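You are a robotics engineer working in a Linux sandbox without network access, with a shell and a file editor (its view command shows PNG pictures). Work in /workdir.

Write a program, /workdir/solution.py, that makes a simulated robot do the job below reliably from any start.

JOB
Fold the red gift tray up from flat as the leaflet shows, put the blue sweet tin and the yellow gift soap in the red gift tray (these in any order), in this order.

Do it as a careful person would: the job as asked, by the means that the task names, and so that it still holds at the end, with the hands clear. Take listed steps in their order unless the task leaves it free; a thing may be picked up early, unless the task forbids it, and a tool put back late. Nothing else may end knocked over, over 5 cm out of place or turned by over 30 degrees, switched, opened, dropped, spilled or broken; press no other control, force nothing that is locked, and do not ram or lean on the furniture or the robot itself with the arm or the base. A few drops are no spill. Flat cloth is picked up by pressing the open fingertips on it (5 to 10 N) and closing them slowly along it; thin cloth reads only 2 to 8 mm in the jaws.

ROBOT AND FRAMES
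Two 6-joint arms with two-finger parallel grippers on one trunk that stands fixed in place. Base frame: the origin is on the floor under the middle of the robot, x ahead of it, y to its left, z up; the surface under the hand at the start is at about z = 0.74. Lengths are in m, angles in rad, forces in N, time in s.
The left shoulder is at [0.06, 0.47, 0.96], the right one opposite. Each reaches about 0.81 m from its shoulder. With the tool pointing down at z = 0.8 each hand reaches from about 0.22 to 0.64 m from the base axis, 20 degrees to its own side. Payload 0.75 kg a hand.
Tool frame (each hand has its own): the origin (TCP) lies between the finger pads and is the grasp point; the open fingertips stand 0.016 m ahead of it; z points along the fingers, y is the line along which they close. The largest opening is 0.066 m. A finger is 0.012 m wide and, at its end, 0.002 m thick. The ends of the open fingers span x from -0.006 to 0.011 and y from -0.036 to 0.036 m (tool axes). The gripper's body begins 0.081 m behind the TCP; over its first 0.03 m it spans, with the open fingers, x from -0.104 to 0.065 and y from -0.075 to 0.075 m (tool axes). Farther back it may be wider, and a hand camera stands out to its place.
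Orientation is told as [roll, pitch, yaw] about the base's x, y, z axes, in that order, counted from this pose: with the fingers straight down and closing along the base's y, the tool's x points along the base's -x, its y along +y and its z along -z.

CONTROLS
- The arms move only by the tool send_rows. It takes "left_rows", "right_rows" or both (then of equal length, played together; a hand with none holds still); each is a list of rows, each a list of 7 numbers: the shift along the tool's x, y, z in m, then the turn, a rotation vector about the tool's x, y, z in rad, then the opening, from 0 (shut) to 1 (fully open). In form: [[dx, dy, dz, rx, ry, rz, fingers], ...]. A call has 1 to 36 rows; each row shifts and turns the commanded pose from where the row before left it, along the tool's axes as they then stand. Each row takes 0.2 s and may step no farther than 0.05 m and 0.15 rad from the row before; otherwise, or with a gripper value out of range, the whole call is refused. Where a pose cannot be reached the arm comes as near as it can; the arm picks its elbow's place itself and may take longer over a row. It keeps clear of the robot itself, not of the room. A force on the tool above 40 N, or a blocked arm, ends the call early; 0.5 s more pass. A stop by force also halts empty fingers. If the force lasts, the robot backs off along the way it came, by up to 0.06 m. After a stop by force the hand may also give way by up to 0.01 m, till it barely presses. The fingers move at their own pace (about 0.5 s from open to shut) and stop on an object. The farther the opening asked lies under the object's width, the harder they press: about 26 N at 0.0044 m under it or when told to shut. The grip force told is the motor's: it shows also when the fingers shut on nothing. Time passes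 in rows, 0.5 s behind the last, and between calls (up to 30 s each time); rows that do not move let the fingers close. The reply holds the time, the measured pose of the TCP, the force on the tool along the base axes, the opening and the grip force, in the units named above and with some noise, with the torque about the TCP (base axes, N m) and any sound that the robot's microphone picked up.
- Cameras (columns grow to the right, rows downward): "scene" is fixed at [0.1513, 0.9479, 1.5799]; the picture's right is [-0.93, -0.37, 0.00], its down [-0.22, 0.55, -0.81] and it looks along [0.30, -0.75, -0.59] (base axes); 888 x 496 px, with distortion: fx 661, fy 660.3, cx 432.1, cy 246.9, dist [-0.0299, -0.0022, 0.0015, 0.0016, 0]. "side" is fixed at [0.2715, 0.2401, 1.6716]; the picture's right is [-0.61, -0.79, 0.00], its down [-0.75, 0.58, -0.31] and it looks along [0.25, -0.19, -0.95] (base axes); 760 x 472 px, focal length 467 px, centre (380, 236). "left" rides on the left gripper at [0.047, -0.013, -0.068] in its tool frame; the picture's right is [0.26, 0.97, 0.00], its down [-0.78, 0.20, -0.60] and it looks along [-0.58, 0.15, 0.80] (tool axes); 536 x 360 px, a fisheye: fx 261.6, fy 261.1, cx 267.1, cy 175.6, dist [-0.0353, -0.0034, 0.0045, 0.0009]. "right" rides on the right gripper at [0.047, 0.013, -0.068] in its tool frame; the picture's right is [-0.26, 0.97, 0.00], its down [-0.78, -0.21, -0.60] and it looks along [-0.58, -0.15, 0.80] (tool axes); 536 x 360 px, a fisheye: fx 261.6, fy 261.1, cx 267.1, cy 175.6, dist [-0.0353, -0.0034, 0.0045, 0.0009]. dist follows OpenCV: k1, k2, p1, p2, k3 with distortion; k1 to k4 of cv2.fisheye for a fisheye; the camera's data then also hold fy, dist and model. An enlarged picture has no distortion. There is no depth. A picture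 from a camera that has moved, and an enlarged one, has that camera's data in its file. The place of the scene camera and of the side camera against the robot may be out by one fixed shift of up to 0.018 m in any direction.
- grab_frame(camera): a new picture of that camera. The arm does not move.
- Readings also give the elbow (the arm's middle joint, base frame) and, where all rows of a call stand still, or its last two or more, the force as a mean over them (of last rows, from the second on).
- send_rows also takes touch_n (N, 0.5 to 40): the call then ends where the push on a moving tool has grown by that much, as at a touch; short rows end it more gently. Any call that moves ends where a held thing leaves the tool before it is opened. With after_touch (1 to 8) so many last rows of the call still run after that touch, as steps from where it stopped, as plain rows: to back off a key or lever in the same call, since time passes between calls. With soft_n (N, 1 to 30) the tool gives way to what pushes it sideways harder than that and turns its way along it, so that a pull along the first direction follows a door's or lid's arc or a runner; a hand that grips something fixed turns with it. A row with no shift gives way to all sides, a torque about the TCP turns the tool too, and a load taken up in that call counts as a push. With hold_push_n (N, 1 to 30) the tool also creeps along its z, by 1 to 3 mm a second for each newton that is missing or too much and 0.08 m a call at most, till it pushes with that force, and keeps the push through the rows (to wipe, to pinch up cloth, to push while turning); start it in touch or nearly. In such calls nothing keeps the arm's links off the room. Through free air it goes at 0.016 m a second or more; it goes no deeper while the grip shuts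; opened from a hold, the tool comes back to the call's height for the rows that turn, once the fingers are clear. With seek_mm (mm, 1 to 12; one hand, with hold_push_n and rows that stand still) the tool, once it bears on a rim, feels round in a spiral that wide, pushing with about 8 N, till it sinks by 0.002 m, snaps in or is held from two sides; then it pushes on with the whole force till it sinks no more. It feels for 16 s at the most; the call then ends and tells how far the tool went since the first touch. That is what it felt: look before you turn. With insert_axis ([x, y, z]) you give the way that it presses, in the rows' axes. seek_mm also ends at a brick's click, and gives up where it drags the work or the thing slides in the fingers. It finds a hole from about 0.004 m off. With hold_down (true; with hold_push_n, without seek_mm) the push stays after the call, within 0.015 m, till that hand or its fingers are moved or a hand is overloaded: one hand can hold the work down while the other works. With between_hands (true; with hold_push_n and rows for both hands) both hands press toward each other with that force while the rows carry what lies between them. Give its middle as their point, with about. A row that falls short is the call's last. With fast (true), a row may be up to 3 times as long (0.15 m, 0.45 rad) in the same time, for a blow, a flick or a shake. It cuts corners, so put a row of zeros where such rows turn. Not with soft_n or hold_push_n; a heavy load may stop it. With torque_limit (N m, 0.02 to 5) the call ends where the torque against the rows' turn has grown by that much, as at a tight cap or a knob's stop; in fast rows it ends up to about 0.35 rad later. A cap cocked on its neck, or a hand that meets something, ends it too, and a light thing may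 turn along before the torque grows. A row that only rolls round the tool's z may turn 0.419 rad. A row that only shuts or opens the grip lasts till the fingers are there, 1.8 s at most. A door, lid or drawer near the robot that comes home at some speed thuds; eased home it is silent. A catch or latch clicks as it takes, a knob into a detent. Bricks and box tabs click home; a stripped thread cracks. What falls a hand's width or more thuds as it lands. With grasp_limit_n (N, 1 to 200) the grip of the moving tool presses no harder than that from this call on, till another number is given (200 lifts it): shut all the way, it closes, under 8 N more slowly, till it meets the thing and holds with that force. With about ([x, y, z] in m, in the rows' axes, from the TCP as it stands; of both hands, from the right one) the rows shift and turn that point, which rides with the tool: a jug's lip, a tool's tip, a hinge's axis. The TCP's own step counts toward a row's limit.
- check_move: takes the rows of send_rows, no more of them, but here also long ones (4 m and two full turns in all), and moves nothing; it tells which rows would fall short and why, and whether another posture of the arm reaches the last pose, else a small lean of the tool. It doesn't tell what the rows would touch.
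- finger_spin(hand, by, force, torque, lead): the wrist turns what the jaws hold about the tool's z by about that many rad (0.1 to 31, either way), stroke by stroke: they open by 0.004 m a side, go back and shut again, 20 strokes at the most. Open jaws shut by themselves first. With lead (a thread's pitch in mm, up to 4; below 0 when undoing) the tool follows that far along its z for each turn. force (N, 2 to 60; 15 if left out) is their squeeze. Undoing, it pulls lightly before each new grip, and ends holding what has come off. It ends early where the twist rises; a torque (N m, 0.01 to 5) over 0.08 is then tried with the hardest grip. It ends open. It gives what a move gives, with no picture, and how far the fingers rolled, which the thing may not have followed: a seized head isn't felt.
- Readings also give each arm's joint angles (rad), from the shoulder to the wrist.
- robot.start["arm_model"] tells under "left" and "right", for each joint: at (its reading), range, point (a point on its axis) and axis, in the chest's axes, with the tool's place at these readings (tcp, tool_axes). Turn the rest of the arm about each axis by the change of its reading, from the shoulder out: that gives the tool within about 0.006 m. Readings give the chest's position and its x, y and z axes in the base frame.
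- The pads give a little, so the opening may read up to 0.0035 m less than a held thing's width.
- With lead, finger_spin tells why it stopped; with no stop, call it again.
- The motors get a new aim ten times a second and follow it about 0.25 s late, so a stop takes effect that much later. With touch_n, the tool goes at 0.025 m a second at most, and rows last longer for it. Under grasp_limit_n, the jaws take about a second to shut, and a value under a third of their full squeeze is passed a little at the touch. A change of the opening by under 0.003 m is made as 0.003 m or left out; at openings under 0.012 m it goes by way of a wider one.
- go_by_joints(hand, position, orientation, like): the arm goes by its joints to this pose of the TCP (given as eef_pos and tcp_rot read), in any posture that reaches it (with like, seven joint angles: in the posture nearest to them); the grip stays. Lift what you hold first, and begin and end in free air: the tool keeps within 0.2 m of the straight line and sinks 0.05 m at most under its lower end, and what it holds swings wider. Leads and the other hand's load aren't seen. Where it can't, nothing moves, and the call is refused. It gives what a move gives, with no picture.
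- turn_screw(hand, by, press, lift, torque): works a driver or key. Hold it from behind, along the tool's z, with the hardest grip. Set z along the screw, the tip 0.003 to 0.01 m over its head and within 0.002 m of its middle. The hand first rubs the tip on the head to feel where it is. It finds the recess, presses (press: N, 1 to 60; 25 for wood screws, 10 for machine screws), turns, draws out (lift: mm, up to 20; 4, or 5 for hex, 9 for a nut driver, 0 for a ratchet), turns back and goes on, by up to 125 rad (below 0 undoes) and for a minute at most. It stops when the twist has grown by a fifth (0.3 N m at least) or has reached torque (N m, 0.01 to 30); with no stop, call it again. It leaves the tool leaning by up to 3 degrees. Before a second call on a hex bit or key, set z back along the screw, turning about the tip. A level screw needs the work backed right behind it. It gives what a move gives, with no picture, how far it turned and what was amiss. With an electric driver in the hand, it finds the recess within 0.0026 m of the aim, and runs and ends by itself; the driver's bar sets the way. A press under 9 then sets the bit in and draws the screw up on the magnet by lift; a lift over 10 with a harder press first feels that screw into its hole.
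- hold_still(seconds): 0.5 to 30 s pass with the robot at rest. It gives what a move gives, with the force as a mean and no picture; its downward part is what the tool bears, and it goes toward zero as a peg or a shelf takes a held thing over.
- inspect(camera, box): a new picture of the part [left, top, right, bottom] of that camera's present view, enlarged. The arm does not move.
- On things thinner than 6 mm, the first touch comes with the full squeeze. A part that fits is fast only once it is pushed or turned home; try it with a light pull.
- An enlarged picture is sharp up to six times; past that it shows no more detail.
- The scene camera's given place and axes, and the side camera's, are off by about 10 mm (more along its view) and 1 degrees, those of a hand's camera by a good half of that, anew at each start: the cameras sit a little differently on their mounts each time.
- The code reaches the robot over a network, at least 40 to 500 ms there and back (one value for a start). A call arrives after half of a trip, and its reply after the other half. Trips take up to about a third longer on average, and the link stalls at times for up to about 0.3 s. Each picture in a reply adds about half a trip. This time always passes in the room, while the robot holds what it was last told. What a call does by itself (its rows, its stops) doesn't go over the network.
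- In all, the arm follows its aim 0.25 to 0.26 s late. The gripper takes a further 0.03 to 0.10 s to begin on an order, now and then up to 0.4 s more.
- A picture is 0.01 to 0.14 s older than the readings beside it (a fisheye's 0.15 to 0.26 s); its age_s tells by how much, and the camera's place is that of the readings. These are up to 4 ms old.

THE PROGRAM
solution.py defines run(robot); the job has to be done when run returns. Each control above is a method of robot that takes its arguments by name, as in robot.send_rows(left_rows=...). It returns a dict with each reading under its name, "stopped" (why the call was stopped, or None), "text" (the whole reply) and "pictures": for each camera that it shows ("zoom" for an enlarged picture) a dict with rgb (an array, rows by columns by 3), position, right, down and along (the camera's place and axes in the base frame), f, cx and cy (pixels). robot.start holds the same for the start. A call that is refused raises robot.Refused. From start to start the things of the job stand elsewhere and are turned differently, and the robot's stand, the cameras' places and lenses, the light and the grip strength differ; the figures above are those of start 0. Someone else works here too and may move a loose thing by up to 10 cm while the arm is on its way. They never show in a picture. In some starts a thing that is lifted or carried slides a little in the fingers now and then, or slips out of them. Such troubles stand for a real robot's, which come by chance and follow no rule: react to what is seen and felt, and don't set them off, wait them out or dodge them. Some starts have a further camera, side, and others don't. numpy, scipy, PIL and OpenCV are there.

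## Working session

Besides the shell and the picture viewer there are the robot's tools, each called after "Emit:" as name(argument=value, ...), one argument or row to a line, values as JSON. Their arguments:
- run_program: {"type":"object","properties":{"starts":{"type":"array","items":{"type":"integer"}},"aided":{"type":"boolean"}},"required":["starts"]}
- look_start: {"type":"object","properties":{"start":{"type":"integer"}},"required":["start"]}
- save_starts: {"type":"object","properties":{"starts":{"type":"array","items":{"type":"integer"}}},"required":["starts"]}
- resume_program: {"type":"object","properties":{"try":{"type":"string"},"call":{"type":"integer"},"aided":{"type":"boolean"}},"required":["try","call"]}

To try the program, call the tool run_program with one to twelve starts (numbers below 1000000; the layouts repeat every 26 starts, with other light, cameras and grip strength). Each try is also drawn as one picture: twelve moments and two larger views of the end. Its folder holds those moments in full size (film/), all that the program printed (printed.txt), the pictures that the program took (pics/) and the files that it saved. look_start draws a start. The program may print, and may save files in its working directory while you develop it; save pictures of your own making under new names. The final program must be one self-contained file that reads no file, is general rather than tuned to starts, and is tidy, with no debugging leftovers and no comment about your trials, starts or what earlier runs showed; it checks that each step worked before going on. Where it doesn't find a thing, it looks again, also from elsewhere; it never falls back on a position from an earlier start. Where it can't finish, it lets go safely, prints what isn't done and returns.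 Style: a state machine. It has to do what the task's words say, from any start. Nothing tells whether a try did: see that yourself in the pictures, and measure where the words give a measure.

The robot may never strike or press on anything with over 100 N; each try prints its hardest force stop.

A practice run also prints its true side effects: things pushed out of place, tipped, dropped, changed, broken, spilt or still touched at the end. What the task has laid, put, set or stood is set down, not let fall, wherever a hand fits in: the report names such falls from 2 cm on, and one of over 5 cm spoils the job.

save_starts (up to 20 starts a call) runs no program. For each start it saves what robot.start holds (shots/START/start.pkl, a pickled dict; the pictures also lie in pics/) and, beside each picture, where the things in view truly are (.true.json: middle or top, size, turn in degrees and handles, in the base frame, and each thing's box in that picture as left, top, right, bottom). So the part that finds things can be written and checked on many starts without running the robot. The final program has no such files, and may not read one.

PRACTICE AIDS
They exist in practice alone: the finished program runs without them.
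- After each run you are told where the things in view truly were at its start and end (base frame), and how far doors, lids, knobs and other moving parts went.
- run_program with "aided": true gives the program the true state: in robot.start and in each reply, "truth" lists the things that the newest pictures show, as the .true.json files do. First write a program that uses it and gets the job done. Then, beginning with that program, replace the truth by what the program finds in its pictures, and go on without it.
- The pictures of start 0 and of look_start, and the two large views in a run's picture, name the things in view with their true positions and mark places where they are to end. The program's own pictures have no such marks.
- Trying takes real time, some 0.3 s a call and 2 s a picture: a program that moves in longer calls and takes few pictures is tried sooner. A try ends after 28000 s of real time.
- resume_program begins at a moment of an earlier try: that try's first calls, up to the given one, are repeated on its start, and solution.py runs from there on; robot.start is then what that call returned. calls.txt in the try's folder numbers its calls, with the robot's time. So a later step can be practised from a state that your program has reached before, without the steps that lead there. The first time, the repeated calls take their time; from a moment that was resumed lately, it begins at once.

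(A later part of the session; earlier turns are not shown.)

Emit:
run_program(
  starts=[2,3,7,9,11,12,13,14],
  aided=true,
)

```text
start 2: the program ran to its end; ended at 895 s after 339 calls; force stops 0; side effects: none; picture: runs/074_start2/film.png
truly, at the start (base frame, m): red gift tray middle [0.494, -0.047, 0.741], turned -66.0 degrees; blue sweet tin middle [0.491, 0.455, 0.76], turned -33.0 degrees; red gift tray inside top [0.497, -0.045, 0.742], turned -66.0 degrees; yellow gift soap middle [0.352, -0.235, 0.756], turned 67.0 degrees; red gift tray front wall middle [0.405, -0.086, 0.741], turned to 0.0 degrees (shut 90.0, open 0.0); red gift tray left front ear middle [0.352, 0.038, 0.741], turned to 0.0 degrees (shut 90.0, open 0.0); red gift tray right front ear middle [0.46, -0.209, 0.741], turned to 0.0 degrees (shut 90.0, open 0.0); red gift tray left outer wall middle [0.44, 0.074, 0.741], turned to 0.0 degrees (shut 90.0, open 0.0); red gift tray right outer wall middle [0.547, -0.168, 0.741], turned to 0.0 degrees (shut 90.0, open 0.0); red gift tray left inner wall middle [0.418, 0.125, 0.741], turned to 0.0 degrees (shut 90.0, open 0.0); red gift tray left wall top middle [0.429, 0.1, 0.741], turned to 0.0 degrees (shut 90.0, open 0.0); red gift tray right wall top middle [0.558, -0.194, 0.741], turned to 0.0 degrees (shut 90.0, open 0.0); red gift tray right inner wall middle [0.569, -0.219, 0.741], turned to 0.0 degrees (shut 90.0, open 0.0); red gift tray back wall middle [0.582, -0.008, 0.741], turned to 0.0 degrees (shut 90.0, open 0.0); red gift tray left back ear middle [0.527, 0.115, 0.741], turned to 0.0 degrees (shut 90.0, open 0.0); red gift tray right back ear middle [0.635, -0.132, 0.741], turned to 0.0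 degrees (shut 90.0, open 0.0)
truly, at the end (base frame, m): red gift tray middle [0.386, -0.019, 0.741], turned -92.0 degrees; blue sweet tin middle [0.387, 0.027, 0.762], turned 56.0 degrees; red gift tray inside top [0.39, -0.02, 0.742], turned -92.0 degrees; yellow gift soap middle [0.383, -0.068, 0.758], turned 88.0 degrees; red gift tray right wall top middle [0.382, -0.123, 0.793], turned to 87.2 degrees (shut 90.0, open 0.0); red gift tray right outer wall middle [0.382, -0.125, 0.767], turned to 89.5 degrees (shut 90.0, open 0.0); red gift tray right inner wall middle [0.382, -0.121, 0.768], turned to 93.1 degrees (shut 90.0, open 0.0); red gift tray left wall top middle [0.391, 0.084, 0.793], turned to 87.4 degrees (shut 90.0, open 0.0); red gift tray right back ear middle [0.422, -0.125, 0.766], turned to 89.6 degrees (shut 90.0, open 0.0); red gift tray left front ear middle [0.351, 0.086, 0.766], turned to 89.6 degrees (shut 90.0, open 0.0); red gift tray left outer wall middle [0.391, 0.086, 0.767], turned to 89.5 degrees (shut 90.0, open 0.0); red gift tray left inner wall middle [0.39, 0.082, 0.768], turned to 92.7 degrees (shut 90.0, open 0.0); red gift tray left back ear middle [0.43, 0.082, 0.766], turned to 89.6 degrees (shut 90.0, open 0.0); red gift tray front wall middle [0.315, -0.017, 0.767], turned to 89.2 degrees (shut 90.0, open 0.0); red gift tray back wall middle [0.458, -0.022, 0.767], turned to 89.4 degrees (shut 90.0, open 0.0); ring pad middle [0.38, 0.605, 0.758], turned -90.0 degrees
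truly, parts that move: red gift tray front wall turns from 90 (shut) to 0 (open) degrees: 0 at the start, 0 to 127.1 on the way, 89.2 at the end; red gift tray left front ear turns from 90 (shut) to 0 (open) degrees: 0 at the start, 0 to 149.7 on the way, 89.6 at the end; red gift tray right front ear turns from 90 (shut) to 0 (open) degrees: 0 at the start, -0.1 to 149.8 on the way, 89.6 at the end; red gift tray left outer wall turns from 90 (shut) to 0 (open) degrees: 0 at the start, 0 to 90.5 on the way, 89.5 at the end; red gift tray right outer wall turns from 90 (shut) to 0 (open) degrees: 0 at the start, -2 to 90.5 on the way, 89.5 at the end; red gift tray left inner wall turns from 90 (shut) to 0 (open) degrees: 0 at the start, 0 to 107.7 on the way, 92.7 at the end; red gift tray left wall top turns from 90 (shut) to 0 (open) degrees: 0 at the start, -0.1 to 103.5 on the way, 87.4 at the end; red gift tray right wall top turns from 90 (shut) to 0 (open) degrees: 0 at the start, -0.3 to 103.9 on the way, 87.2 at the end

start 3: the program ran to its end; ended at 945 s after 367 calls; force stops 0; side effects: none; picture: runs/074_start3/film.png
truly, at the start (base frame, m): red gift tray middle [0.461, 0.009, 0.741], turned 65.0 degrees; blue sweet tin middle [0.555, 0.299, 0.76], turned 159.0 degrees; red gift tray inside top [0.458, 0.011, 0.742], turned 65.0 degrees; yellow gift soap middle [0.382, -0.34, 0.756], turned -49.0 degrees; red gift tray left inner wall middle [0.382, -0.161, 0.741], turned to 0.0 degrees (shut 90.0, open 0.0); red gift tray left wall top middle [0.393, -0.136, 0.741], turned to 0.0 degrees (shut 90.0, open 0.0); red gift tray left front ear middle [0.491, -0.154, 0.741], turned to 0.0 degrees (shut 90.0, open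 0.0); red gift tray left outer wall middle [0.405, -0.11, 0.741], turned to 0.0 degrees (shut 90.0, open 0.0); red gift tray back wall middle [0.373, 0.05, 0.741], turned to 0.0 degrees (shut 90.0, open 0.0); red gift tray right back ear middle [0.432, 0.172, 0.741], turned to 0.0 degrees (shut 90.0, open 0.0); red gift tray left back ear middle [0.317, -0.073, 0.741], turned to 0.0 degrees (shut 90.0, open 0.0); red gift tray right outer wall middle [0.517, 0.129, 0.741], turned to 0.0 degrees (shut 90.0, open 0.0); red gift tray right wall top middle [0.529, 0.154, 0.741], turned to 0.0 degrees (shut 90.0, open 0.0); red gift tray front wall middle [0.549, -0.032, 0.741], turned to 0.0 degrees (shut 90.0, open 0.0); red gift tray right inner wall middle [0.541, 0.18, 0.741], turned to 0.0 degrees (shut 90.0, open 0.0); red gift tray right front ear middle [0.605, 0.091, 0.741], turned to 0.0 degrees (shut 90.0, open 0.0)
truly, at the end (base frame, m): red gift tray middle [0.394, -0.018, 0.741], turned 90.0 degrees; blue sweet tin middle [0.392, 0.034, 0.762], turned 102.0 degrees; red gift tray inside top [0.39, -0.018, 0.742], turned 90.0 degrees; yellow gift soap middle [0.392, -0.065, 0.758], turned -90.0 degrees; red gift tray left wall top middle [0.394, -0.121, 0.793], turned to 87.2 degrees (shut 90.0, open 0.0); red gift tray left back ear middle [0.354, -0.121, 0.766], turned to 89.6 degrees (shut 90.0, open 0.0); red gift tray left outer wall middle [0.394, -0.124, 0.767], turned to 89.5 degrees (shut 90.0, open 0.0); red gift tray left inner wall middle [0.394, -0.119, 0.768], turned to 93.1 degrees (shut 90.0, open 0.0); red gift tray right wall top middle [0.393, 0.086, 0.793], turned to 87.2 degrees (shut 90.0, open 0.0); red gift tray right back ear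 middle [0.353, 0.086, 0.766], turned to 89.6 degrees (shut 90.0, open 0.0); red gift tray left front ear middle [0.434, -0.121, 0.766], turned to 89.6 degrees (shut 90.0, open 0.0); red gift tray right outer wall middle [0.393, 0.089, 0.767], turned to 89.5 degrees (shut 90.0, open 0.0); red gift tray right inner wall middle [0.393, 0.083, 0.768], turned to 92.0 degrees (shut 90.0, open 0.0); red gift tray right front ear middle [0.433, 0.086, 0.766], turned to 89.6 degrees (shut 90.0, open 0.0); red gift tray back wall middle [0.322, -0.018, 0.767], turned to 89.2 degrees (shut 90.0, open 0.0); ring pad middle [0.38, 0.505, 0.758], turned -90.0 degrees
truly, parts that move: red gift tray left inner wall turns from 90 (shut) to 0 (open) degrees: 0 at the start, 0 to 108.8 on the way, 93.1 at the end; red gift tray left wall top turns from 90 (shut) to 0 (open) degrees: 0 at the start, -0.2 to 103.9 on the way, 87.2 at the end; red gift tray left front ear turns from 90 (shut) to 0 (open) degrees: 0 at the start, -8 to 148.8 on the way, 89.6 at the end; red gift tray left outer wall turns from 90 (shut) to 0 (open) degrees: 0 at the start, 0 to 90.5 on the way, 89.5 at the end; red gift tray back wall turns from 90 (shut) to 0 (open) degrees: 0 at the start, 0 to 127.9 on the way, 89.2 at the end; red gift tray right back ear turns from 90 (shut) to 0 (open) degrees: 0 at the start, 0 to 150.2 on the way, 89.6 at the end; red gift tray left back ear turns from 90 (shut) to 0 (open) degrees: 0 at the start, 0 to 149.7 on the way, 89.6 at the end; red gift tray right outer wall turns from 90 (shut) to 0 (open) degrees: 0 at the start, 0 to 90.5 on the way, 89.5 at the end

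start 7: the program ran to its end; ended at 820 s after 333 calls; force stops 0; side effects: none; picture: runs/074_start7/film.png
truly, at the start (base frame, m): red gift tray middle [0.448, 0.026, 0.741], turned 64.0 degrees; blue sweet tin middle [0.605, 0.329, 0.76], turned -43.0 degrees; red gift tray inside top [0.444, 0.028, 0.742], turned 64.0 degrees; yellow gift soap middle [0.438, -0.288, 0.756], turned 120.0 degrees; red gift tray left inner wall middle [0.367, -0.143, 0.741], turned to 0.0 degrees (shut 90.0, open 0.0); red gift tray left wall top middle [0.379, -0.118, 0.741], turned to 0.0 degrees (shut 90.0, open 0.0); red gift tray left outer wall middle [0.391, -0.093, 0.741], turned to 0.0 degrees (shut 90.0, open 0.0); red gift tray left back ear middle [0.303, -0.054, 0.741], turned to 0.0 degrees (shut 90.0, open 0.0); watch pillow middle [0.43, 0.595, 0.758], turned -90.0 degrees; red gift tray left front ear middle [0.476, -0.137, 0.741], turned to 0.0 degrees (shut 90.0, open 0.0); red gift tray back wall middle [0.36, 0.068, 0.741], turned to 0.0 degrees (shut 90.0, open 0.0); ring pad middle [0.43, 0.505, 0.758], turned -90.0 degrees; red gift tray front wall middle [0.536, -0.015, 0.741], turned to 0.0 degrees (shut 90.0, open 0.0); teal box lid middle [0.575, 0.55, 0.763], turned -90.0 degrees; red gift tray right outer wall middle [0.505, 0.145, 0.741], turned to 0.0 degrees (shut 90.0, open 0.0); red gift tray right back ear middle [0.42, 0.19, 0.741], turned to 0.0 degrees (shut 90.0, open 0.0)
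truly, at the end (base frame, m): red gift tray middle [0.383, -0.015, 0.741], turned 88.0 degrees; blue sweet tin middle [0.385, 0.032, 0.762], turned -121.0 degrees; red gift tray inside top [0.379, -0.015, 0.742], turned 88.0 degrees; yellow gift soap middle [0.379, -0.064, 0.758], turned -92.0 degrees; red gift tray left wall top middle [0.379, -0.119, 0.793], turned to 87.4 degrees (shut 90.0, open 0.0); red gift tray left back ear middle [0.34, -0.117, 0.766], turned to 89.6 degrees (shut 90.0, open 0.0); red gift tray left outer wall middle [0.379, -0.121, 0.767], turned to 89.5 degrees (shut 90.0, open 0.0); red gift tray left inner wall middle [0.379, -0.116, 0.768], turned to 92.3 degrees (shut 90.0, open 0.0); red gift tray right wall top middle [0.388, 0.088, 0.793], turned to 87.1 degrees (shut 90.0, open 0.0); red gift tray right back ear middle [0.348, 0.09, 0.766], turned to 89.6 degrees (shut 90.0, open 0.0); red gift tray left front ear middle [0.419, -0.121, 0.766], turned to 89.6 degrees (shut 90.0, open 0.0); red gift tray right outer wall middle [0.388, 0.091, 0.767], turned to 89.5 degrees (shut 90.0, open 0.0); red gift tray right inner wall middle [0.387, 0.086, 0.768], turned to 93.0 degrees (shut 90.0, open 0.0); red gift tray right front ear middle [0.427, 0.087, 0.766], turned to 89.6 degrees (shut 90.0, open 0.0); red gift tray back wall middle [0.312, -0.013, 0.767], turned to 89.2 degrees (shut 90.0, open 0.0); red gift tray front wall middle [0.455, -0.018, 0.767], turned to 89.3 degrees (shut 90.0, open 0.0)
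truly, parts that move: red gift tray left inner wall turns from 90 (shut) to 0 (open) degrees: 0 at the start, 0 to 105.2 on the way, 92.3 at the end; red gift tray left wall top turns from 90 (shut) to 0 (open) degrees: 0 at the start, -0.1 to 103.7 on the way, 87.4 at the end; red gift tray left outer wall turns from 90 (shut) to 0 (open) degrees: 0 at the start, -0.1 to 90.5 on the way, 89.5 at the end; red gift tray left back ear turns from 90 (shut) to 0 (open) degrees: 0 at the start, -0.7 to 149.1 on the way, 89.6 at the end; red gift tray left front ear turns from 90 (shut) to 0 (open) degrees: 0 at the start, -17.1 to 148.6 on the way, 89.6 at the end; red gift tray back wall turns from 90 (shut) to 0 (open) degrees: 0 at the start, 0 to 127.5 on the way, 89.2 at the end; red gift tray front wall turns from 90 (shut) to 0 (open) degrees: 0 at the start, 0 to 145.1 on the way, 89.3 at the end; red gift tray right outer wall turns from 90 (shut) to 0 (open) degrees: 0 at the start, 0 to 90.5 on the way, 89.5 at the end

start 9: the program ran to its end; ended at 956 s after 351 calls; force stops 0; side effects: none; picture: runs/074_start9/film.png
truly, at the start (base frame, m): red gift tray middle [0.512, 0.01, 0.741], turned 97.0 degrees; blue sweet tin middle [0.377, 0.364, 0.76], turned -96.0 degrees; red gift tray inside top [0.508, 0.009, 0.742], turned 97.0 degrees; yellow gift soap middle [0.574, -0.252, 0.756], turned -165.0 degrees; lantern panel middle [0.559, -0.84, 0.796], turned -90.0 degrees; lantern panel middle [0.596, -0.84, 0.796], turned -90.0 degrees; battery candle middle [0.57, -0.71, 0.768], turned -90.0 degrees; red gift tray right back ear middle [0.401, 0.133, 0.741], turned to 0.0 degrees (shut 90.0, open 0.0); lantern panel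 middle [0.633, -0.84, 0.796], turned -90.0 degrees; panel rack middle [0.615, -0.84, 0.752], turned -90.0 degrees; red gift tray right inner wall middle [0.49, 0.197, 0.741], turned to 0.0 degrees (shut 90.0, open 0.0); red gift tray right wall top middle [0.493, 0.169, 0.741], turned to 0.0 degrees (shut 90.0, open 0.0); red gift tray right outer wall middle [0.496, 0.141, 0.741], turned to 0.0 degrees (shut 90.0, open 0.0); red gift tray back wall middle [0.415, -0.002, 0.741], turned to 0.0 degrees (shut 90.0, open 0.0); red gift tray right front ear middle [0.591, 0.155, 0.741], turned to 0.0 degrees (shut 90.0, open 0.0); ring pad middle [0.38, 0.505, 0.758], turned -90.0 degrees
truly, at the end (base frame, m): red gift tray middle [0.386, -0.015, 0.741], turned 89.0 degrees; blue sweet tin middle [0.385, 0.033, 0.762], turned -152.0 degrees; red gift tray inside top [0.382, -0.015, 0.742], turned 89.0 degrees; yellow gift soap middle [0.383, -0.063, 0.758], turned -91.0 degrees; red gift tray left wall top middle [0.385, -0.119, 0.793], turned to 87.3 degrees (shut 90.0, open 0.0); red gift tray left back ear middle [0.345, -0.118, 0.766], turned to 89.6 degrees (shut 90.0, open 0.0); red gift tray left outer wall middle [0.385, -0.121, 0.767], turned to 89.5 degrees (shut 90.0, open 0.0); red gift tray left inner wall middle [0.385, -0.116, 0.768], turned to 92.0 degrees (shut 90.0, open 0.0); red gift tray right wall top middle [0.388, 0.089, 0.793], turned to 87.1 degrees (shut 90.0, open 0.0); red gift tray right back ear middle [0.348, 0.089, 0.766], turned to 89.6 degrees (shut 90.0, open 0.0); red gift tray left front ear middle [0.424, -0.119, 0.766], turned to 89.6 degrees (shut 90.0, open 0.0); red gift tray right outer wall middle [0.388, 0.091, 0.767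], turned to 89.5 degrees (shut 90.0, open 0.0); red gift tray right inner wall middle [0.388, 0.086, 0.768], turned to 92.8 degrees (shut 90.0, open 0.0); red gift tray right front ear middle [0.428, 0.088, 0.766], turned to 89.6 degrees (shut 90.0, open 0.0); red gift tray back wall middle [0.315, -0.014, 0.767], turned to 89.2 degrees (shut 90.0, open 0.0); ring pad middle [0.38, 0.505, 0.758], turned -90.0 degrees
truly, parts that move: red gift tray right back ear turns from 90 (shut) to 0 (open) degrees: 0 at the start, 0 to 150 on the way, 89.6 at the end; red gift tray right inner wall turns from 90 (shut) to 0 (open) degrees: 0 at the start, 0 to 107.1 on the way, 92.8 at the end; red gift tray right wall top turns from 90 (shut) to 0 (open) degrees: 0 at the start, -0.2 to 103.8 on the way, 87.1 at the end; red gift tray right outer wall turns from 90 (shut) to 0 (open) degrees: 0 at the start, 0 to 90.5 on the way, 89.5 at the end; red gift tray back wall turns from 90 (shut) to 0 (open) degrees: 0 at the start, 0 to 127.2 on the way, 89.2 at the end; red gift tray right front ear turns from 90 (shut) to 0 (open) degrees: 0 at the start, -17.4 to 147.6 on the way, 89.6 at the end; red gift tray left back ear turns from 90 (shut) to 0 (open) degrees: 0 at the start, -0.9 to 149.7 on the way, 89.6 at the end; red gift tray left inner wall turns from 90 (shut) to 0 (open) degrees: 0 at the start, 0 to 106 on the way, 92 at the end

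start 11: the program ran to its end; ended at 985 s after 393 calls; force stops 0; side effects: none; picture: runs/074_start11/film.png
truly, at the start (base frame, m): red gift tray middle [0.457, 0.044, 0.741], turned -112.0 degrees; blue sweet tin middle [0.377, 0.342, 0.76], turned -78.0 degrees; red gift tray inside top [0.46, 0.043, 0.742], turned -112.0 degrees; yellow gift soap middle [0.423, -0.266, 0.756], turned -122.0 degrees; red gift tray right inner wall middle [0.386, -0.13, 0.741], turned to 0.0 degrees (shut 90.0, open 0.0); red gift tray right wall top middle [0.396, -0.104, 0.741], turned to 0.0 degrees (shut 90.0, open 0.0); red gift tray right front ear middle [0.317, -0.045, 0.741], turned to 0.0 degrees (shut 90.0, open 0.0); red gift tray right outer wall middle [0.407, -0.078, 0.741], turned to 0.0 degrees (shut 90.0, open 0.0); red gift tray right back ear middle [0.494, -0.117, 0.741], turned to 0.0 degrees (shut 90.0, open 0.0); red gift tray front wall middle [0.367, 0.081, 0.741], turned to 0.0 degrees (shut 90.0, open 0.0); red gift tray back wall middle [0.547, 0.008, 0.741], turned to -0.0 degrees (shut 90.0, open 0.0); red gift tray left front ear middle [0.419, 0.206, 0.741], turned to 0.0 degrees (shut 90.0, open 0.0); red gift tray left outer wall middle [0.507, 0.167, 0.741], turned to 0.0 degrees (shut 90.0, open 0.0); red gift tray left wall top middle [0.517, 0.193, 0.741], turned to 0.0 degrees (shut 90.0, open 0.0); red gift tray left inner wall middle [0.528, 0.219, 0.741], turned to 0.0 degrees (shut 90.0, open 0.0); red gift tray left back ear middle [0.596, 0.134, 0.741], turned to 0.0 degrees (shut 90.0, open 0.0)
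truly, at the end (base frame, m): red gift tray middle [0.386, -0.013, 0.741], turned -89.0 degrees; blue sweet tin middle [0.386, 0.032, 0.762], turned -129.0 degrees; red gift tray inside top [0.39, -0.013, 0.742], turned -89.0 degrees; yellow gift soap middle [0.388, -0.06, 0.758], turned 91.0 degrees; red gift tray right wall top middle [0.387, -0.117, 0.793], turned to 87.3 degrees (shut 90.0, open 0.0); red gift tray right front ear middle [0.347, -0.117, 0.766], turned to 89.6 degrees (shut 90.0, open 0.0); red gift tray right outer wall middle [0.387, -0.119, 0.767], turned to 89.5 degrees (shut 90.0, open 0.0); red gift tray left wall top middle [0.384, 0.09, 0.793], turned to 87.1 degrees (shut 90.0, open 0.0); red gift tray right inner wall middle [0.387, -0.115, 0.768], turned to 92.7 degrees (shut 90.0, open 0.0); red gift tray left front ear middle [0.345, 0.09, 0.766], turned to 89.6 degrees (shut 90.0, open 0.0); red gift tray left outer wall middle [0.384, 0.093, 0.767], turned to 89.5 degrees (shut 90.0, open 0.0); red gift tray right back ear middle [0.427, -0.116, 0.766], turned to 89.6 degrees (shut 90.0, open 0.0); red gift tray left inner wall middle [0.384, 0.088, 0.768], turned to 92.9 degrees (shut 90.0, open 0.0); red gift tray left back ear middle [0.424, 0.091, 0.766], turned to 89.6 degrees (shut 90.0, open 0.0); red gift tray front wall middle [0.314, -0.014, 0.767], turned to 89.2 degrees (shut 90.0, open 0.0); red gift tray back wall middle [0.457, -0.012, 0.767], turned to 89.4 degrees (shut 90.0, open 0.0)
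truly, parts that move: red gift tray right inner wall turns from 90 (shut) to 0 (open) degrees: 0 at the start, 0 to 106.4 on the way, 92.7 at the end; red gift tray right wall top turns from 90 (shut) to 0 (open) degrees: 0 at the start, -0.2 to 103.5 on the way, 87.3 at the end; red gift tray right front ear turns from 90 (shut) to 0 (open) degrees: 0 at the start, -0.1 to 149.9 on the way, 89.6 at the end; red gift tray right outer wall turns from 90 (shut) to 0 (open) degrees: 0 at the start, -0.9 to 90.5 on the way, 89.5 at the end; red gift tray right back ear turns from 90 (shut) to 0 (open) degrees: 0 at the start, -18.1 to 149.5 on the way, 89.6 at the end; red gift tray front wall turns from 90 (shut) to 0 (open) degrees: 0 at the start, 0 to 128.3 on the way, 89.2 at the end; red gift tray back wall turns from 90 (shut) to 0 (open) degrees: -0 at the start, -0 to 146.1 on the way, 89.4 at the end; red gift tray left front ear turns from 90 (shut) to 0 (open) degrees: 0 at the start, 0 to 149.4 on the way, 89.6 at the end

start 12: the program ran to its end; ended at 837 s after 334 calls; force stops 0; side effects: none; picture: runs/074_start12/film.png
truly, at the start (base frame, m): red gift tray middle [0.51, 0.026, 0.741], turned -111.0 degrees; blue sweet tin middle [0.564, 0.328, 0.76], turned -2.0 degrees; red gift tray inside top [0.514, 0.024, 0.742], turned -111.0 degrees; yellow gift soap middle [0.491, -0.285, 0.756], turned -112.0 degrees; red gift tray left front ear middle [0.469, 0.186, 0.741], turned to 0.0 degrees (shut 90.0, open 0.0); red gift tray left inner wall middle [0.577, 0.202, 0.741], turned to 0.0 degrees (shut 90.0, open 0.0); red gift tray left wall top middle [0.567, 0.176, 0.741], turned to 0.0 degrees (shut 90.0,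 open 0.0); red gift tray left outer wall middle [0.557, 0.149, 0.741], turned to 0.0 degrees (shut 90.0, open 0.0); red gift tray front wall middle [0.42, 0.06, 0.741], turned to 0.0 degrees (shut 90.0, open 0.0); red gift tray right front ear middle [0.373, -0.067, 0.741], turned to 0.0 degrees (shut 90.0, open 0.0); red gift tray right inner wall middle [0.444, -0.15, 0.741], turned to 0.0 degrees (shut 90.0, open 0.0); red gift tray right wall top middle [0.454, -0.124, 0.741], turned to 0.0 degrees (shut 90.0, open 0.0); red gift tray right outer wall middle [0.464, -0.098, 0.741], turned to 0.0 degrees (shut 90.0, open 0.0); red gift tray left back ear middle [0.648, 0.119, 0.741], turned to 0.0 degrees (shut 90.0, open 0.0); ring pad middle [0.38, 0.555, 0.758], turned -90.0 degrees; red gift tray back wall middle [0.601, -0.008, 0.741], turned to -0.0 degrees (shut 90.0, open 0.0)
truly, at the end (base frame, m): red gift tray middle [0.385, -0.016, 0.741], turned -89.0 degrees; blue sweet tin middle [0.383, 0.034, 0.762], turned -76.0 degrees; red gift tray inside top [0.389, -0.015, 0.742], turned -89.0 degrees; yellow gift soap middle [0.384, -0.065, 0.758], turned 91.0 degrees; red gift tray right wall top middle [0.386, -0.119, 0.793], turned to 87.4 degrees (shut 90.0, open 0.0); red gift tray right front ear middle [0.347, -0.12, 0.766], turned to 89.6 degrees (shut 90.0, open 0.0); red gift tray right outer wall middle [0.386, -0.122, 0.767], turned to 89.5 degrees (shut 90.0, open 0.0); red gift tray left wall top middle [0.384, 0.088, 0.793], turned to 87.1 degrees (shut 90.0, open 0.0); red gift tray right inner wall middle [0.386, -0.116, 0.768], turned to 91.8 degrees (shut 90.0, open 0.0); red gift tray left front ear middle [0.344, 0.088, 0.766],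 turned to 89.6 degrees (shut 90.0, open 0.0); red gift tray left outer wall middle [0.384, 0.09, 0.767], turned to 89.5 degrees (shut 90.0, open 0.0); red gift tray right back ear middle [0.426, -0.119, 0.766], turned to 89.6 degrees (shut 90.0, open 0.0); red gift tray left inner wall middle [0.384, 0.085, 0.768], turned to 92.3 degrees (shut 90.0, open 0.0); red gift tray left back ear middle [0.423, 0.089, 0.766], turned to 89.6 degrees (shut 90.0, open 0.0); red gift tray front wall middle [0.314, -0.016, 0.767], turned to 89.2 degrees (shut 90.0, open 0.0); red gift tray back wall middle [0.456, -0.015, 0.767], turned to 89.3 degrees (shut 90.0, open 0.0)
truly, parts that move: red gift tray left front ear turns from 90 (shut) to 0 (open) degrees: 0 at the start, -0.8 to 149.3 on the way, 89.6 at the end; red gift tray left inner wall turns from 90 (shut) to 0 (open) degrees: 0 at the start, 0 to 107 on the way, 92.3 at the end; red gift tray left wall top turns from 90 (shut) to 0 (open) degrees: 0 at the start, -0.3 to 103.7 on the way, 87.1 at the end; red gift tray left outer wall turns from 90 (shut) to 0 (open) degrees: 0 at the start, 0 to 90.5 on the way, 89.5 at the end; red gift tray front wall turns from 90 (shut) to 0 (open) degrees: 0 at the start, 0 to 127.7 on the way, 89.2 at the end; red gift tray right front ear turns from 90 (shut) to 0 (open) degrees: 0 at the start, 0 to 150.5 on the way, 89.6 at the end; red gift tray right inner wall turns from 90 (shut) to 0 (open) degrees: 0 at the start, 0 to 107.3 on the way, 91.8 at the end; red gift tray right wall top turns from 90 (shut) to 0 (open) degrees: 0 at the start, -0.1 to 103.7 on the way, 87.4 at the end

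start 13: the program ran to its end; ended at 837 s after 356 calls; force stops 0; side effects: none; picture: runs/074_start13/film.png
truly, at the start (base frame, m): red gift tray middle [0.415, 0.046, 0.741], turned 86.0 degrees; blue sweet tin middle [0.499, 0.298, 0.76], turned 179.0 degrees; red gift tray inside top [0.411, 0.046, 0.742], turned 86.0 degrees; yellow gift soap middle [0.445, -0.271, 0.756], turned 46.0 degrees; red gift tray right back ear middle [0.33, 0.188, 0.741], turned to 0.0 degrees (shut 90.0, open 0.0); red gift tray back wall middle [0.319, 0.053, 0.741], turned to 0.0 degrees (shut 90.0, open 0.0); red gift tray right outer wall middle [0.425, 0.178, 0.741], turned to 0.0 degrees (shut 90.0, open 0.0); red gift tray right wall top middle [0.427, 0.206, 0.741], turned to 0.0 degrees (shut 90.0, open 0.0); red gift tray right inner wall middle [0.429, 0.234, 0.741], turned to 0.0 degrees (shut 90.0, open 0.0); red gift tray left back ear middle [0.31, -0.082, 0.741], turned to 0.0 degrees (shut 90.0, open 0.0); red gift tray right front ear middle [0.52, 0.174, 0.741], turned to 0.0 degrees (shut 90.0, open 0.0); red gift tray front wall middle [0.512, 0.039, 0.741], turned to 0.0 degrees (shut 90.0, open 0.0); red gift tray left wall top middle [0.404, -0.114, 0.741], turned to 0.0 degrees (shut 90.0, open 0.0); red gift tray left inner wall middle [0.402, -0.142, 0.741], turned to 0.0 degrees (shut 90.0, open 0.0); red gift tray left outer wall middle [0.406, -0.085, 0.741], turned to 0.0 degrees (shut 90.0, open 0.0); red gift tray left front ear middle [0.501, -0.096, 0.741], turned to 0.0 degrees (shut 90.0, open 0.0)
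truly, at the end (base frame, m): red gift tray middle [0.381, -0.015, 0.741], turned 90.0 degrees; blue sweet tin middle [0.381, 0.032, 0.762], turned 110.0 degrees; red gift tray inside top [0.377, -0.015, 0.742], turned 90.0 degrees; yellow gift soap middle [0.379, -0.064, 0.758], turned -90.0 degrees; red gift tray left wall top middle [0.38, -0.119, 0.793], turned to 87.2 degrees (shut 90.0, open 0.0); red gift tray left back ear middle [0.341, -0.118, 0.766], turned to 89.6 degrees (shut 90.0, open 0.0); red gift tray right wall top middle [0.382, 0.089, 0.793], turned to 87.0 degrees (shut 90.0, open 0.0); red gift tray left outer wall middle [0.38, -0.121, 0.767], turned to 89.5 degrees (shut 90.0, open 0.0); red gift tray left inner wall middle [0.38, -0.116, 0.768], turned to 93.1 degrees (shut 90.0, open 0.0); red gift tray right back ear middle [0.342, 0.089, 0.766], turned to 89.6 degrees (shut 90.0, open 0.0); red gift tray right outer wall middle [0.382, 0.091, 0.767], turned to 89.5 degrees (shut 90.0, open 0.0); red gift tray right inner wall middle [0.382, 0.086, 0.768], turned to 93.0 degrees (shut 90.0, open 0.0); red gift tray left front ear middle [0.42, -0.119, 0.766], turned to 89.6 degrees (shut 90.0, open 0.0); red gift tray right front ear middle [0.421, 0.088, 0.766], turned to 89.6 degrees (shut 90.0, open 0.0); red gift tray back wall middle [0.31, -0.014, 0.767], turned to 89.1 degrees (shut 90.0, open 0.0); red gift tray front wall middle [0.452, -0.015, 0.767], turned to 89.3 degrees (shut 90.0, open 0.0)
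truly, parts that move: red gift tray right back ear turns from 90 (shut) to 0 (open) degrees: 0 at the start, -0.3 to 149.6 on the way, 89.6 at the end; red gift tray back wall turns from 90 (shut) to 0 (open) degrees: 0 at the start, 0 to 127.6 on the way, 89.1 at the end; red gift tray right outer wall turns from 90 (shut) to 0 (open) degrees: 0 at the start, 0 to 90.5 on the way, 89.5 at the end; red gift tray right wall top turns from 90 (shut) to 0 (open) degrees: 0 at the start, -0.2 to 103.8 on the way, 87 at the end; red gift tray right inner wall turns from 90 (shut) to 0 (open) degrees: 0 at the start, 0 to 108.7 on the way, 93 at the end; red gift tray left back ear turns from 90 (shut) to 0 (open) degrees: 0 at the start, 0 to 149.6 on the way, 89.6 at the end; red gift tray right front ear turns from 90 (shut) to 0 (open) degrees: 0 at the start, -11.9 to 149.6 on the way, 89.6 at the end; red gift tray front wall turns from 90 (shut) to 0 (open) degrees: 0 at the start, 0 to 142.8 on the way, 89.3 at the end

start 14: the program ran to its end; ended at 838 s after 334 calls; force stops 0; side effects: none; picture: runs/074_start14/film.png
truly, at the start (base frame, m): red gift tray middle [0.493, -0.024, 0.741], turned 87.0 degrees; blue sweet tin middle [0.584, 0.344, 0.76], turned 151.0 degrees; red gift tray inside top [0.489, -0.024, 0.742], turned 87.0 degrees; yellow gift soap middle [0.573, -0.347, 0.756], turned 106.0 degrees; red gift tray right back ear middle [0.404, 0.115, 0.741], turned to 0.0 degrees (shut 90.0, open 0.0); red gift tray back wall middle [0.396, -0.02, 0.741], turned to 0.0 degrees (shut 90.0, open 0.0); red gift tray right outer wall middle [0.499, 0.107, 0.741], turned to 0.0 degrees (shut 90.0, open 0.0); red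 gift tray right wall top middle [0.5, 0.136, 0.741], turned to 0.0 degrees (shut 90.0, open 0.0); red gift tray right inner wall middle [0.502, 0.164, 0.741], turned to 0.0 degrees (shut 90.0, open 0.0); red gift tray left back ear middle [0.392, -0.155, 0.741], turned to 0.0 degrees (shut 90.0, open 0.0); red gift tray right front ear middle [0.595, 0.106, 0.741], turned to 0.0 degrees (shut 90.0, open 0.0); red gift tray left outer wall middle [0.488, -0.156, 0.741], turned to 0.0 degrees (shut 90.0, open 0.0); red gift tray left wall top middle [0.486, -0.185, 0.741], turned to 0.0 degrees (shut 90.0, open 0.0); red gift tray left inner wall middle [0.485, -0.212, 0.741], turned to 0.0 degrees (shut 90.0, open 0.0); red gift tray front wall middle [0.59, -0.029, 0.741], turned to 0.0 degrees (shut 90.0, open 0.0); red gift tray left front ear middle [0.583, -0.164, 0.741], turned to 0.0 degrees (shut 90.0, open 0.0)
truly, at the end (base frame, m): red gift tray middle [0.386, -0.02, 0.741], turned 89.0 degrees; blue sweet tin middle [0.387, 0.028, 0.762], turned 74.0 degrees; red gift tray inside top [0.382, -0.02, 0.742], turned 89.0 degrees; yellow gift soap middle [0.384, -0.067, 0.758], turned 89.0 degrees; red gift tray left wall top middle [0.385, -0.124, 0.793], turned to 87.2 degrees (shut 90.0, open 0.0); red gift tray left back ear middle [0.345, -0.124, 0.766], turned to 89.6 degrees (shut 90.0, open 0.0); red gift tray left outer wall middle [0.385, -0.126, 0.767], turned to 89.5 degrees (shut 90.0, open 0.0); red gift tray left inner wall middle [0.385, -0.122, 0.768], turned to 93.1 degrees (shut 90.0, open 0.0); red gift tray right wall top middle [0.388, 0.083, 0.793], turned to 87.1 degrees (shut 90.0, open 0.0); red gift tray right back ear middle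 [0.348, 0.084, 0.766], turned to 89.6 degrees (shut 90.0, open 0.0); red gift tray left front ear middle [0.424, -0.125, 0.766], turned to 89.6 degrees (shut 90.0, open 0.0); red gift tray right outer wall middle [0.388, 0.086, 0.767], turned to 89.5 degrees (shut 90.0, open 0.0); red gift tray right inner wall middle [0.388, 0.081, 0.768], turned to 92.9 degrees (shut 90.0, open 0.0); red gift tray right front ear middle [0.427, 0.083, 0.766], turned to 89.6 degrees (shut 90.0, open 0.0); red gift tray back wall middle [0.315, -0.019, 0.767], turned to 89.2 degrees (shut 90.0, open 0.0); red gift tray front wall middle [0.457, -0.021, 0.767], turned to 89.3 degrees (shut 90.0, open 0.0)
truly, parts that move: red gift tray right back ear turns from 90 (shut) to 0 (open) degrees: 0 at the start, 0 to 150.1 on the way, 89.6 at the end; red gift tray back wall turns from 90 (shut) to 0 (open) degrees: 0 at the start, 0 to 128.3 on the way, 89.2 at the end; red gift tray right outer wall turns from 90 (shut) to 0 (open) degrees: 0 at the start, 0 to 90.5 on the way, 89.5 at the end; red gift tray right wall top turns from 90 (shut) to 0 (open) degrees: 0 at the start, -0.1 to 103.9 on the way, 87.1 at the end; red gift tray right inner wall turns from 90 (shut) to 0 (open) degrees: 0 at the start, 0 to 108.2 on the way, 92.9 at the end; red gift tray left back ear turns from 90 (shut) to 0 (open) degrees: 0 at the start, -0.7 to 149.3 on the way, 89.6 at the end; red gift tray right front ear turns from 90 (shut) to 0 (open) degrees: 0 at the start, -17.7 to 147.8 on the way, 89.6 at the end; red gift tray left outer wall turns from 90 (shut) to 0 (open) degrees: 0 at the start, -0.8 to 90.5 on the way, 89.5 at the end
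```

```bash
cd /workdir; ./st 074 | grep -v "click, click" | tr -d '\n' | sed 's/== /\n== /g; s/  >/\n  >/g; s/  !/\n  !/g'; echo; ./pu 074 | grep FAIL
```

```text
== 074_start110:calib_c. 50:set_a.bst 68:set_a.ygs 86:drag_b.fw 95:raise_w.fw 134:raise_w.nw 166:fold_e.rnw 
  >[171 432s] SEEN None  TRUE (394,-37,0) N88 F88 LF-9 RF-9
  >fold_ear right near wall: the tray had to be let go 193:fold_e.rnw 207:fold_e.rfw 219:fold_e.lnw 242:fold_e.lfw 254:raise_e.l 267:roll_e.l  290:raise_e.r 313:roll_e.r  335:put_i.bst 363:put_i.ygs 
  >[375 949s] SEEN None  TRUE (386,-13,1) N89 F89 LN90 LF90 RN90 RF90 Lo90 Lt87 Li93 Ro90 Rt87 Ri93
  >put_in yellow gift soap: the tray is not to be seen
  !378 ["stopped in row 13 (right hand): changed by as much as was asked
  >letting go with the right hand: stopped in row 13 (right hand): the force on the tool changed by as much as was asked
  >The tray is folded, and the tin and the soap are in it.
  >[393 984s] END (386,-13,1) N89 F89 LN90 LF90 RN90 RF90 Lo90 Lt87 Li93 Ro90 Rt87 Ri93
== 074_start120:calib_c. 50:set_a.ygs 67:drag_b.fw 75:raise_w.fw 109:raise_w.nw 143:fold_e.rnw 159:fold_e.rfw 171:fold_e.lnw 194:fold_e.lfw 206:raise_e.l 219:roll_e.l  242:raise_e.r 265:roll_e.r  286:put_i.bst 314:put_i.ygs 
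  >The tray is folded, and the tin and the soap are in it.
  >[334 836s] END (385,-16,1) N89 F89 LN90 LF90 RN90 RF90 Lo90 Lt87 Li92 Ro90 Rt87 Ri92
== 074_start130:calib_c. 50:set_a.ygs 67:drag_b.fw 75:raise_w.fw 113:raise_w.nw 142:fold_e.rnw 158:fold_e.rfw 170:fold_e.lnw 193:fold_e.lfw 205:raise_e.l 218:roll_e.l  255:raise_e.r 278:roll_e.r  308:put_i.bst 336:put_i.ygs 
  >The tray is folded, and the tin and the soap are in it.
  >[356 836s] END (381,-15,0) N89 F89 LN90 LF90 RN90 RF90 Lo90 Lt87 Li93 Ro90 Rt87 Ri93
== 074_start140:calib_c. 50:drag_b.fw 59:raise_w.fw 96:raise_w.nw 128:fold_e.rnw 144:fold_e.rfw 156:fold_e.lnw 179:fold_e.lfw 191:raise_e.l 204:roll_e.l  234:raise_e.r 257:roll_e.r  286:put_i.bst 314:put_i.ygs 
  >The tray is folded, and the tin and the soap are in it.
  >[334 837s] END (386,-20,-1) N89 F89 LN90 LF90 RN90 RF90 Lo90 Lt87 Li93 Ro90 Rt87 Ri93
== 074_start20:calib_c. 50:set_a.ygs 68:drag_b.fw 78:raise_w.fw 114:raise_w.nw 146:fold_e.rnw 162:fold_e.rfw 174:fold_e.lnw 197:fold_e.lfw 209:raise_e.l 222:roll_e.l  244:raise_e.r 267:roll_e.r  291:put_i.bst 319:put_i.ygs 
  >The tray is folded, and the tin and the soap are in it.
  >[339 893s] END (386,-19,-2) N89 F89 LN90 LF90 RN90 RF90 Lo90 Lt87 Li93 Ro90 Rt87 Ri93
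== 074_start30:calib_c. 50:set_a.bst 67:set_a.ygs 84:drag_b.fw 93:drag_b.fw 101:raise_w.fw 138:raise_w.nw 170:fold_e.rnw 186:fold_e.rfw 198:fold_e.lnw 221:fold_e.lfw 233:raise_e.l 246:roll_e.l  268:raise_e.r 291:roll_e.r  319:put_i.bst 347:put_i.ygs 
  >The tray is folded, and the tin and the soap are in it.
  >[367 944s] END (394,-18,0) N89 F89 LN90 LF90 RN90 RF90 Lo90 Lt87 Li92 Ro90 Rt87 Ri93
== 074_start70:calib_c. 50:set_a.ygs 67:drag_b.fw 75:raise_w.fw 109:raise_w.nw 141:fold_e.rnw 157:fold_e.rfw 169:fold_e.lnw 192:fold_e.lfw 204:raise_e.l 217:roll_e.l  240:raise_e.r 263:roll_e.r  285:put_i.bst 313:put_i.ygs 
  >The tray is folded, and the tin and the soap are in it.
  >[333 820s] END (383,-15,-2) N89 F89 LN90 LF90 RN90 RF90 Lo90 Lt87 Li93 Ro90 Rt87 Ri92
== 074_start90:calib_c. 50:set_a.bst 67:set_a.ygs 84:drag_b.fw 93:raise_w.fw 129:raise_w.nw 160:fold_e.rnw 176:fold_e.rfw 188:fold_e.lnw 211:fold_e.lfw 223:raise_e.l 236:roll_e.l  259:raise_e.r 282:roll_e.r  303:put_i.bst 331:put_i.ygs 
  >The tray is folded, and the tin and the soap are in it.
  >[351 954s] END (386,-15,-1) N89 F89 LN90 LF90 RN90 RF90 Lo90 Lt87 Li93 Ro90 Rt87 Ri92
```

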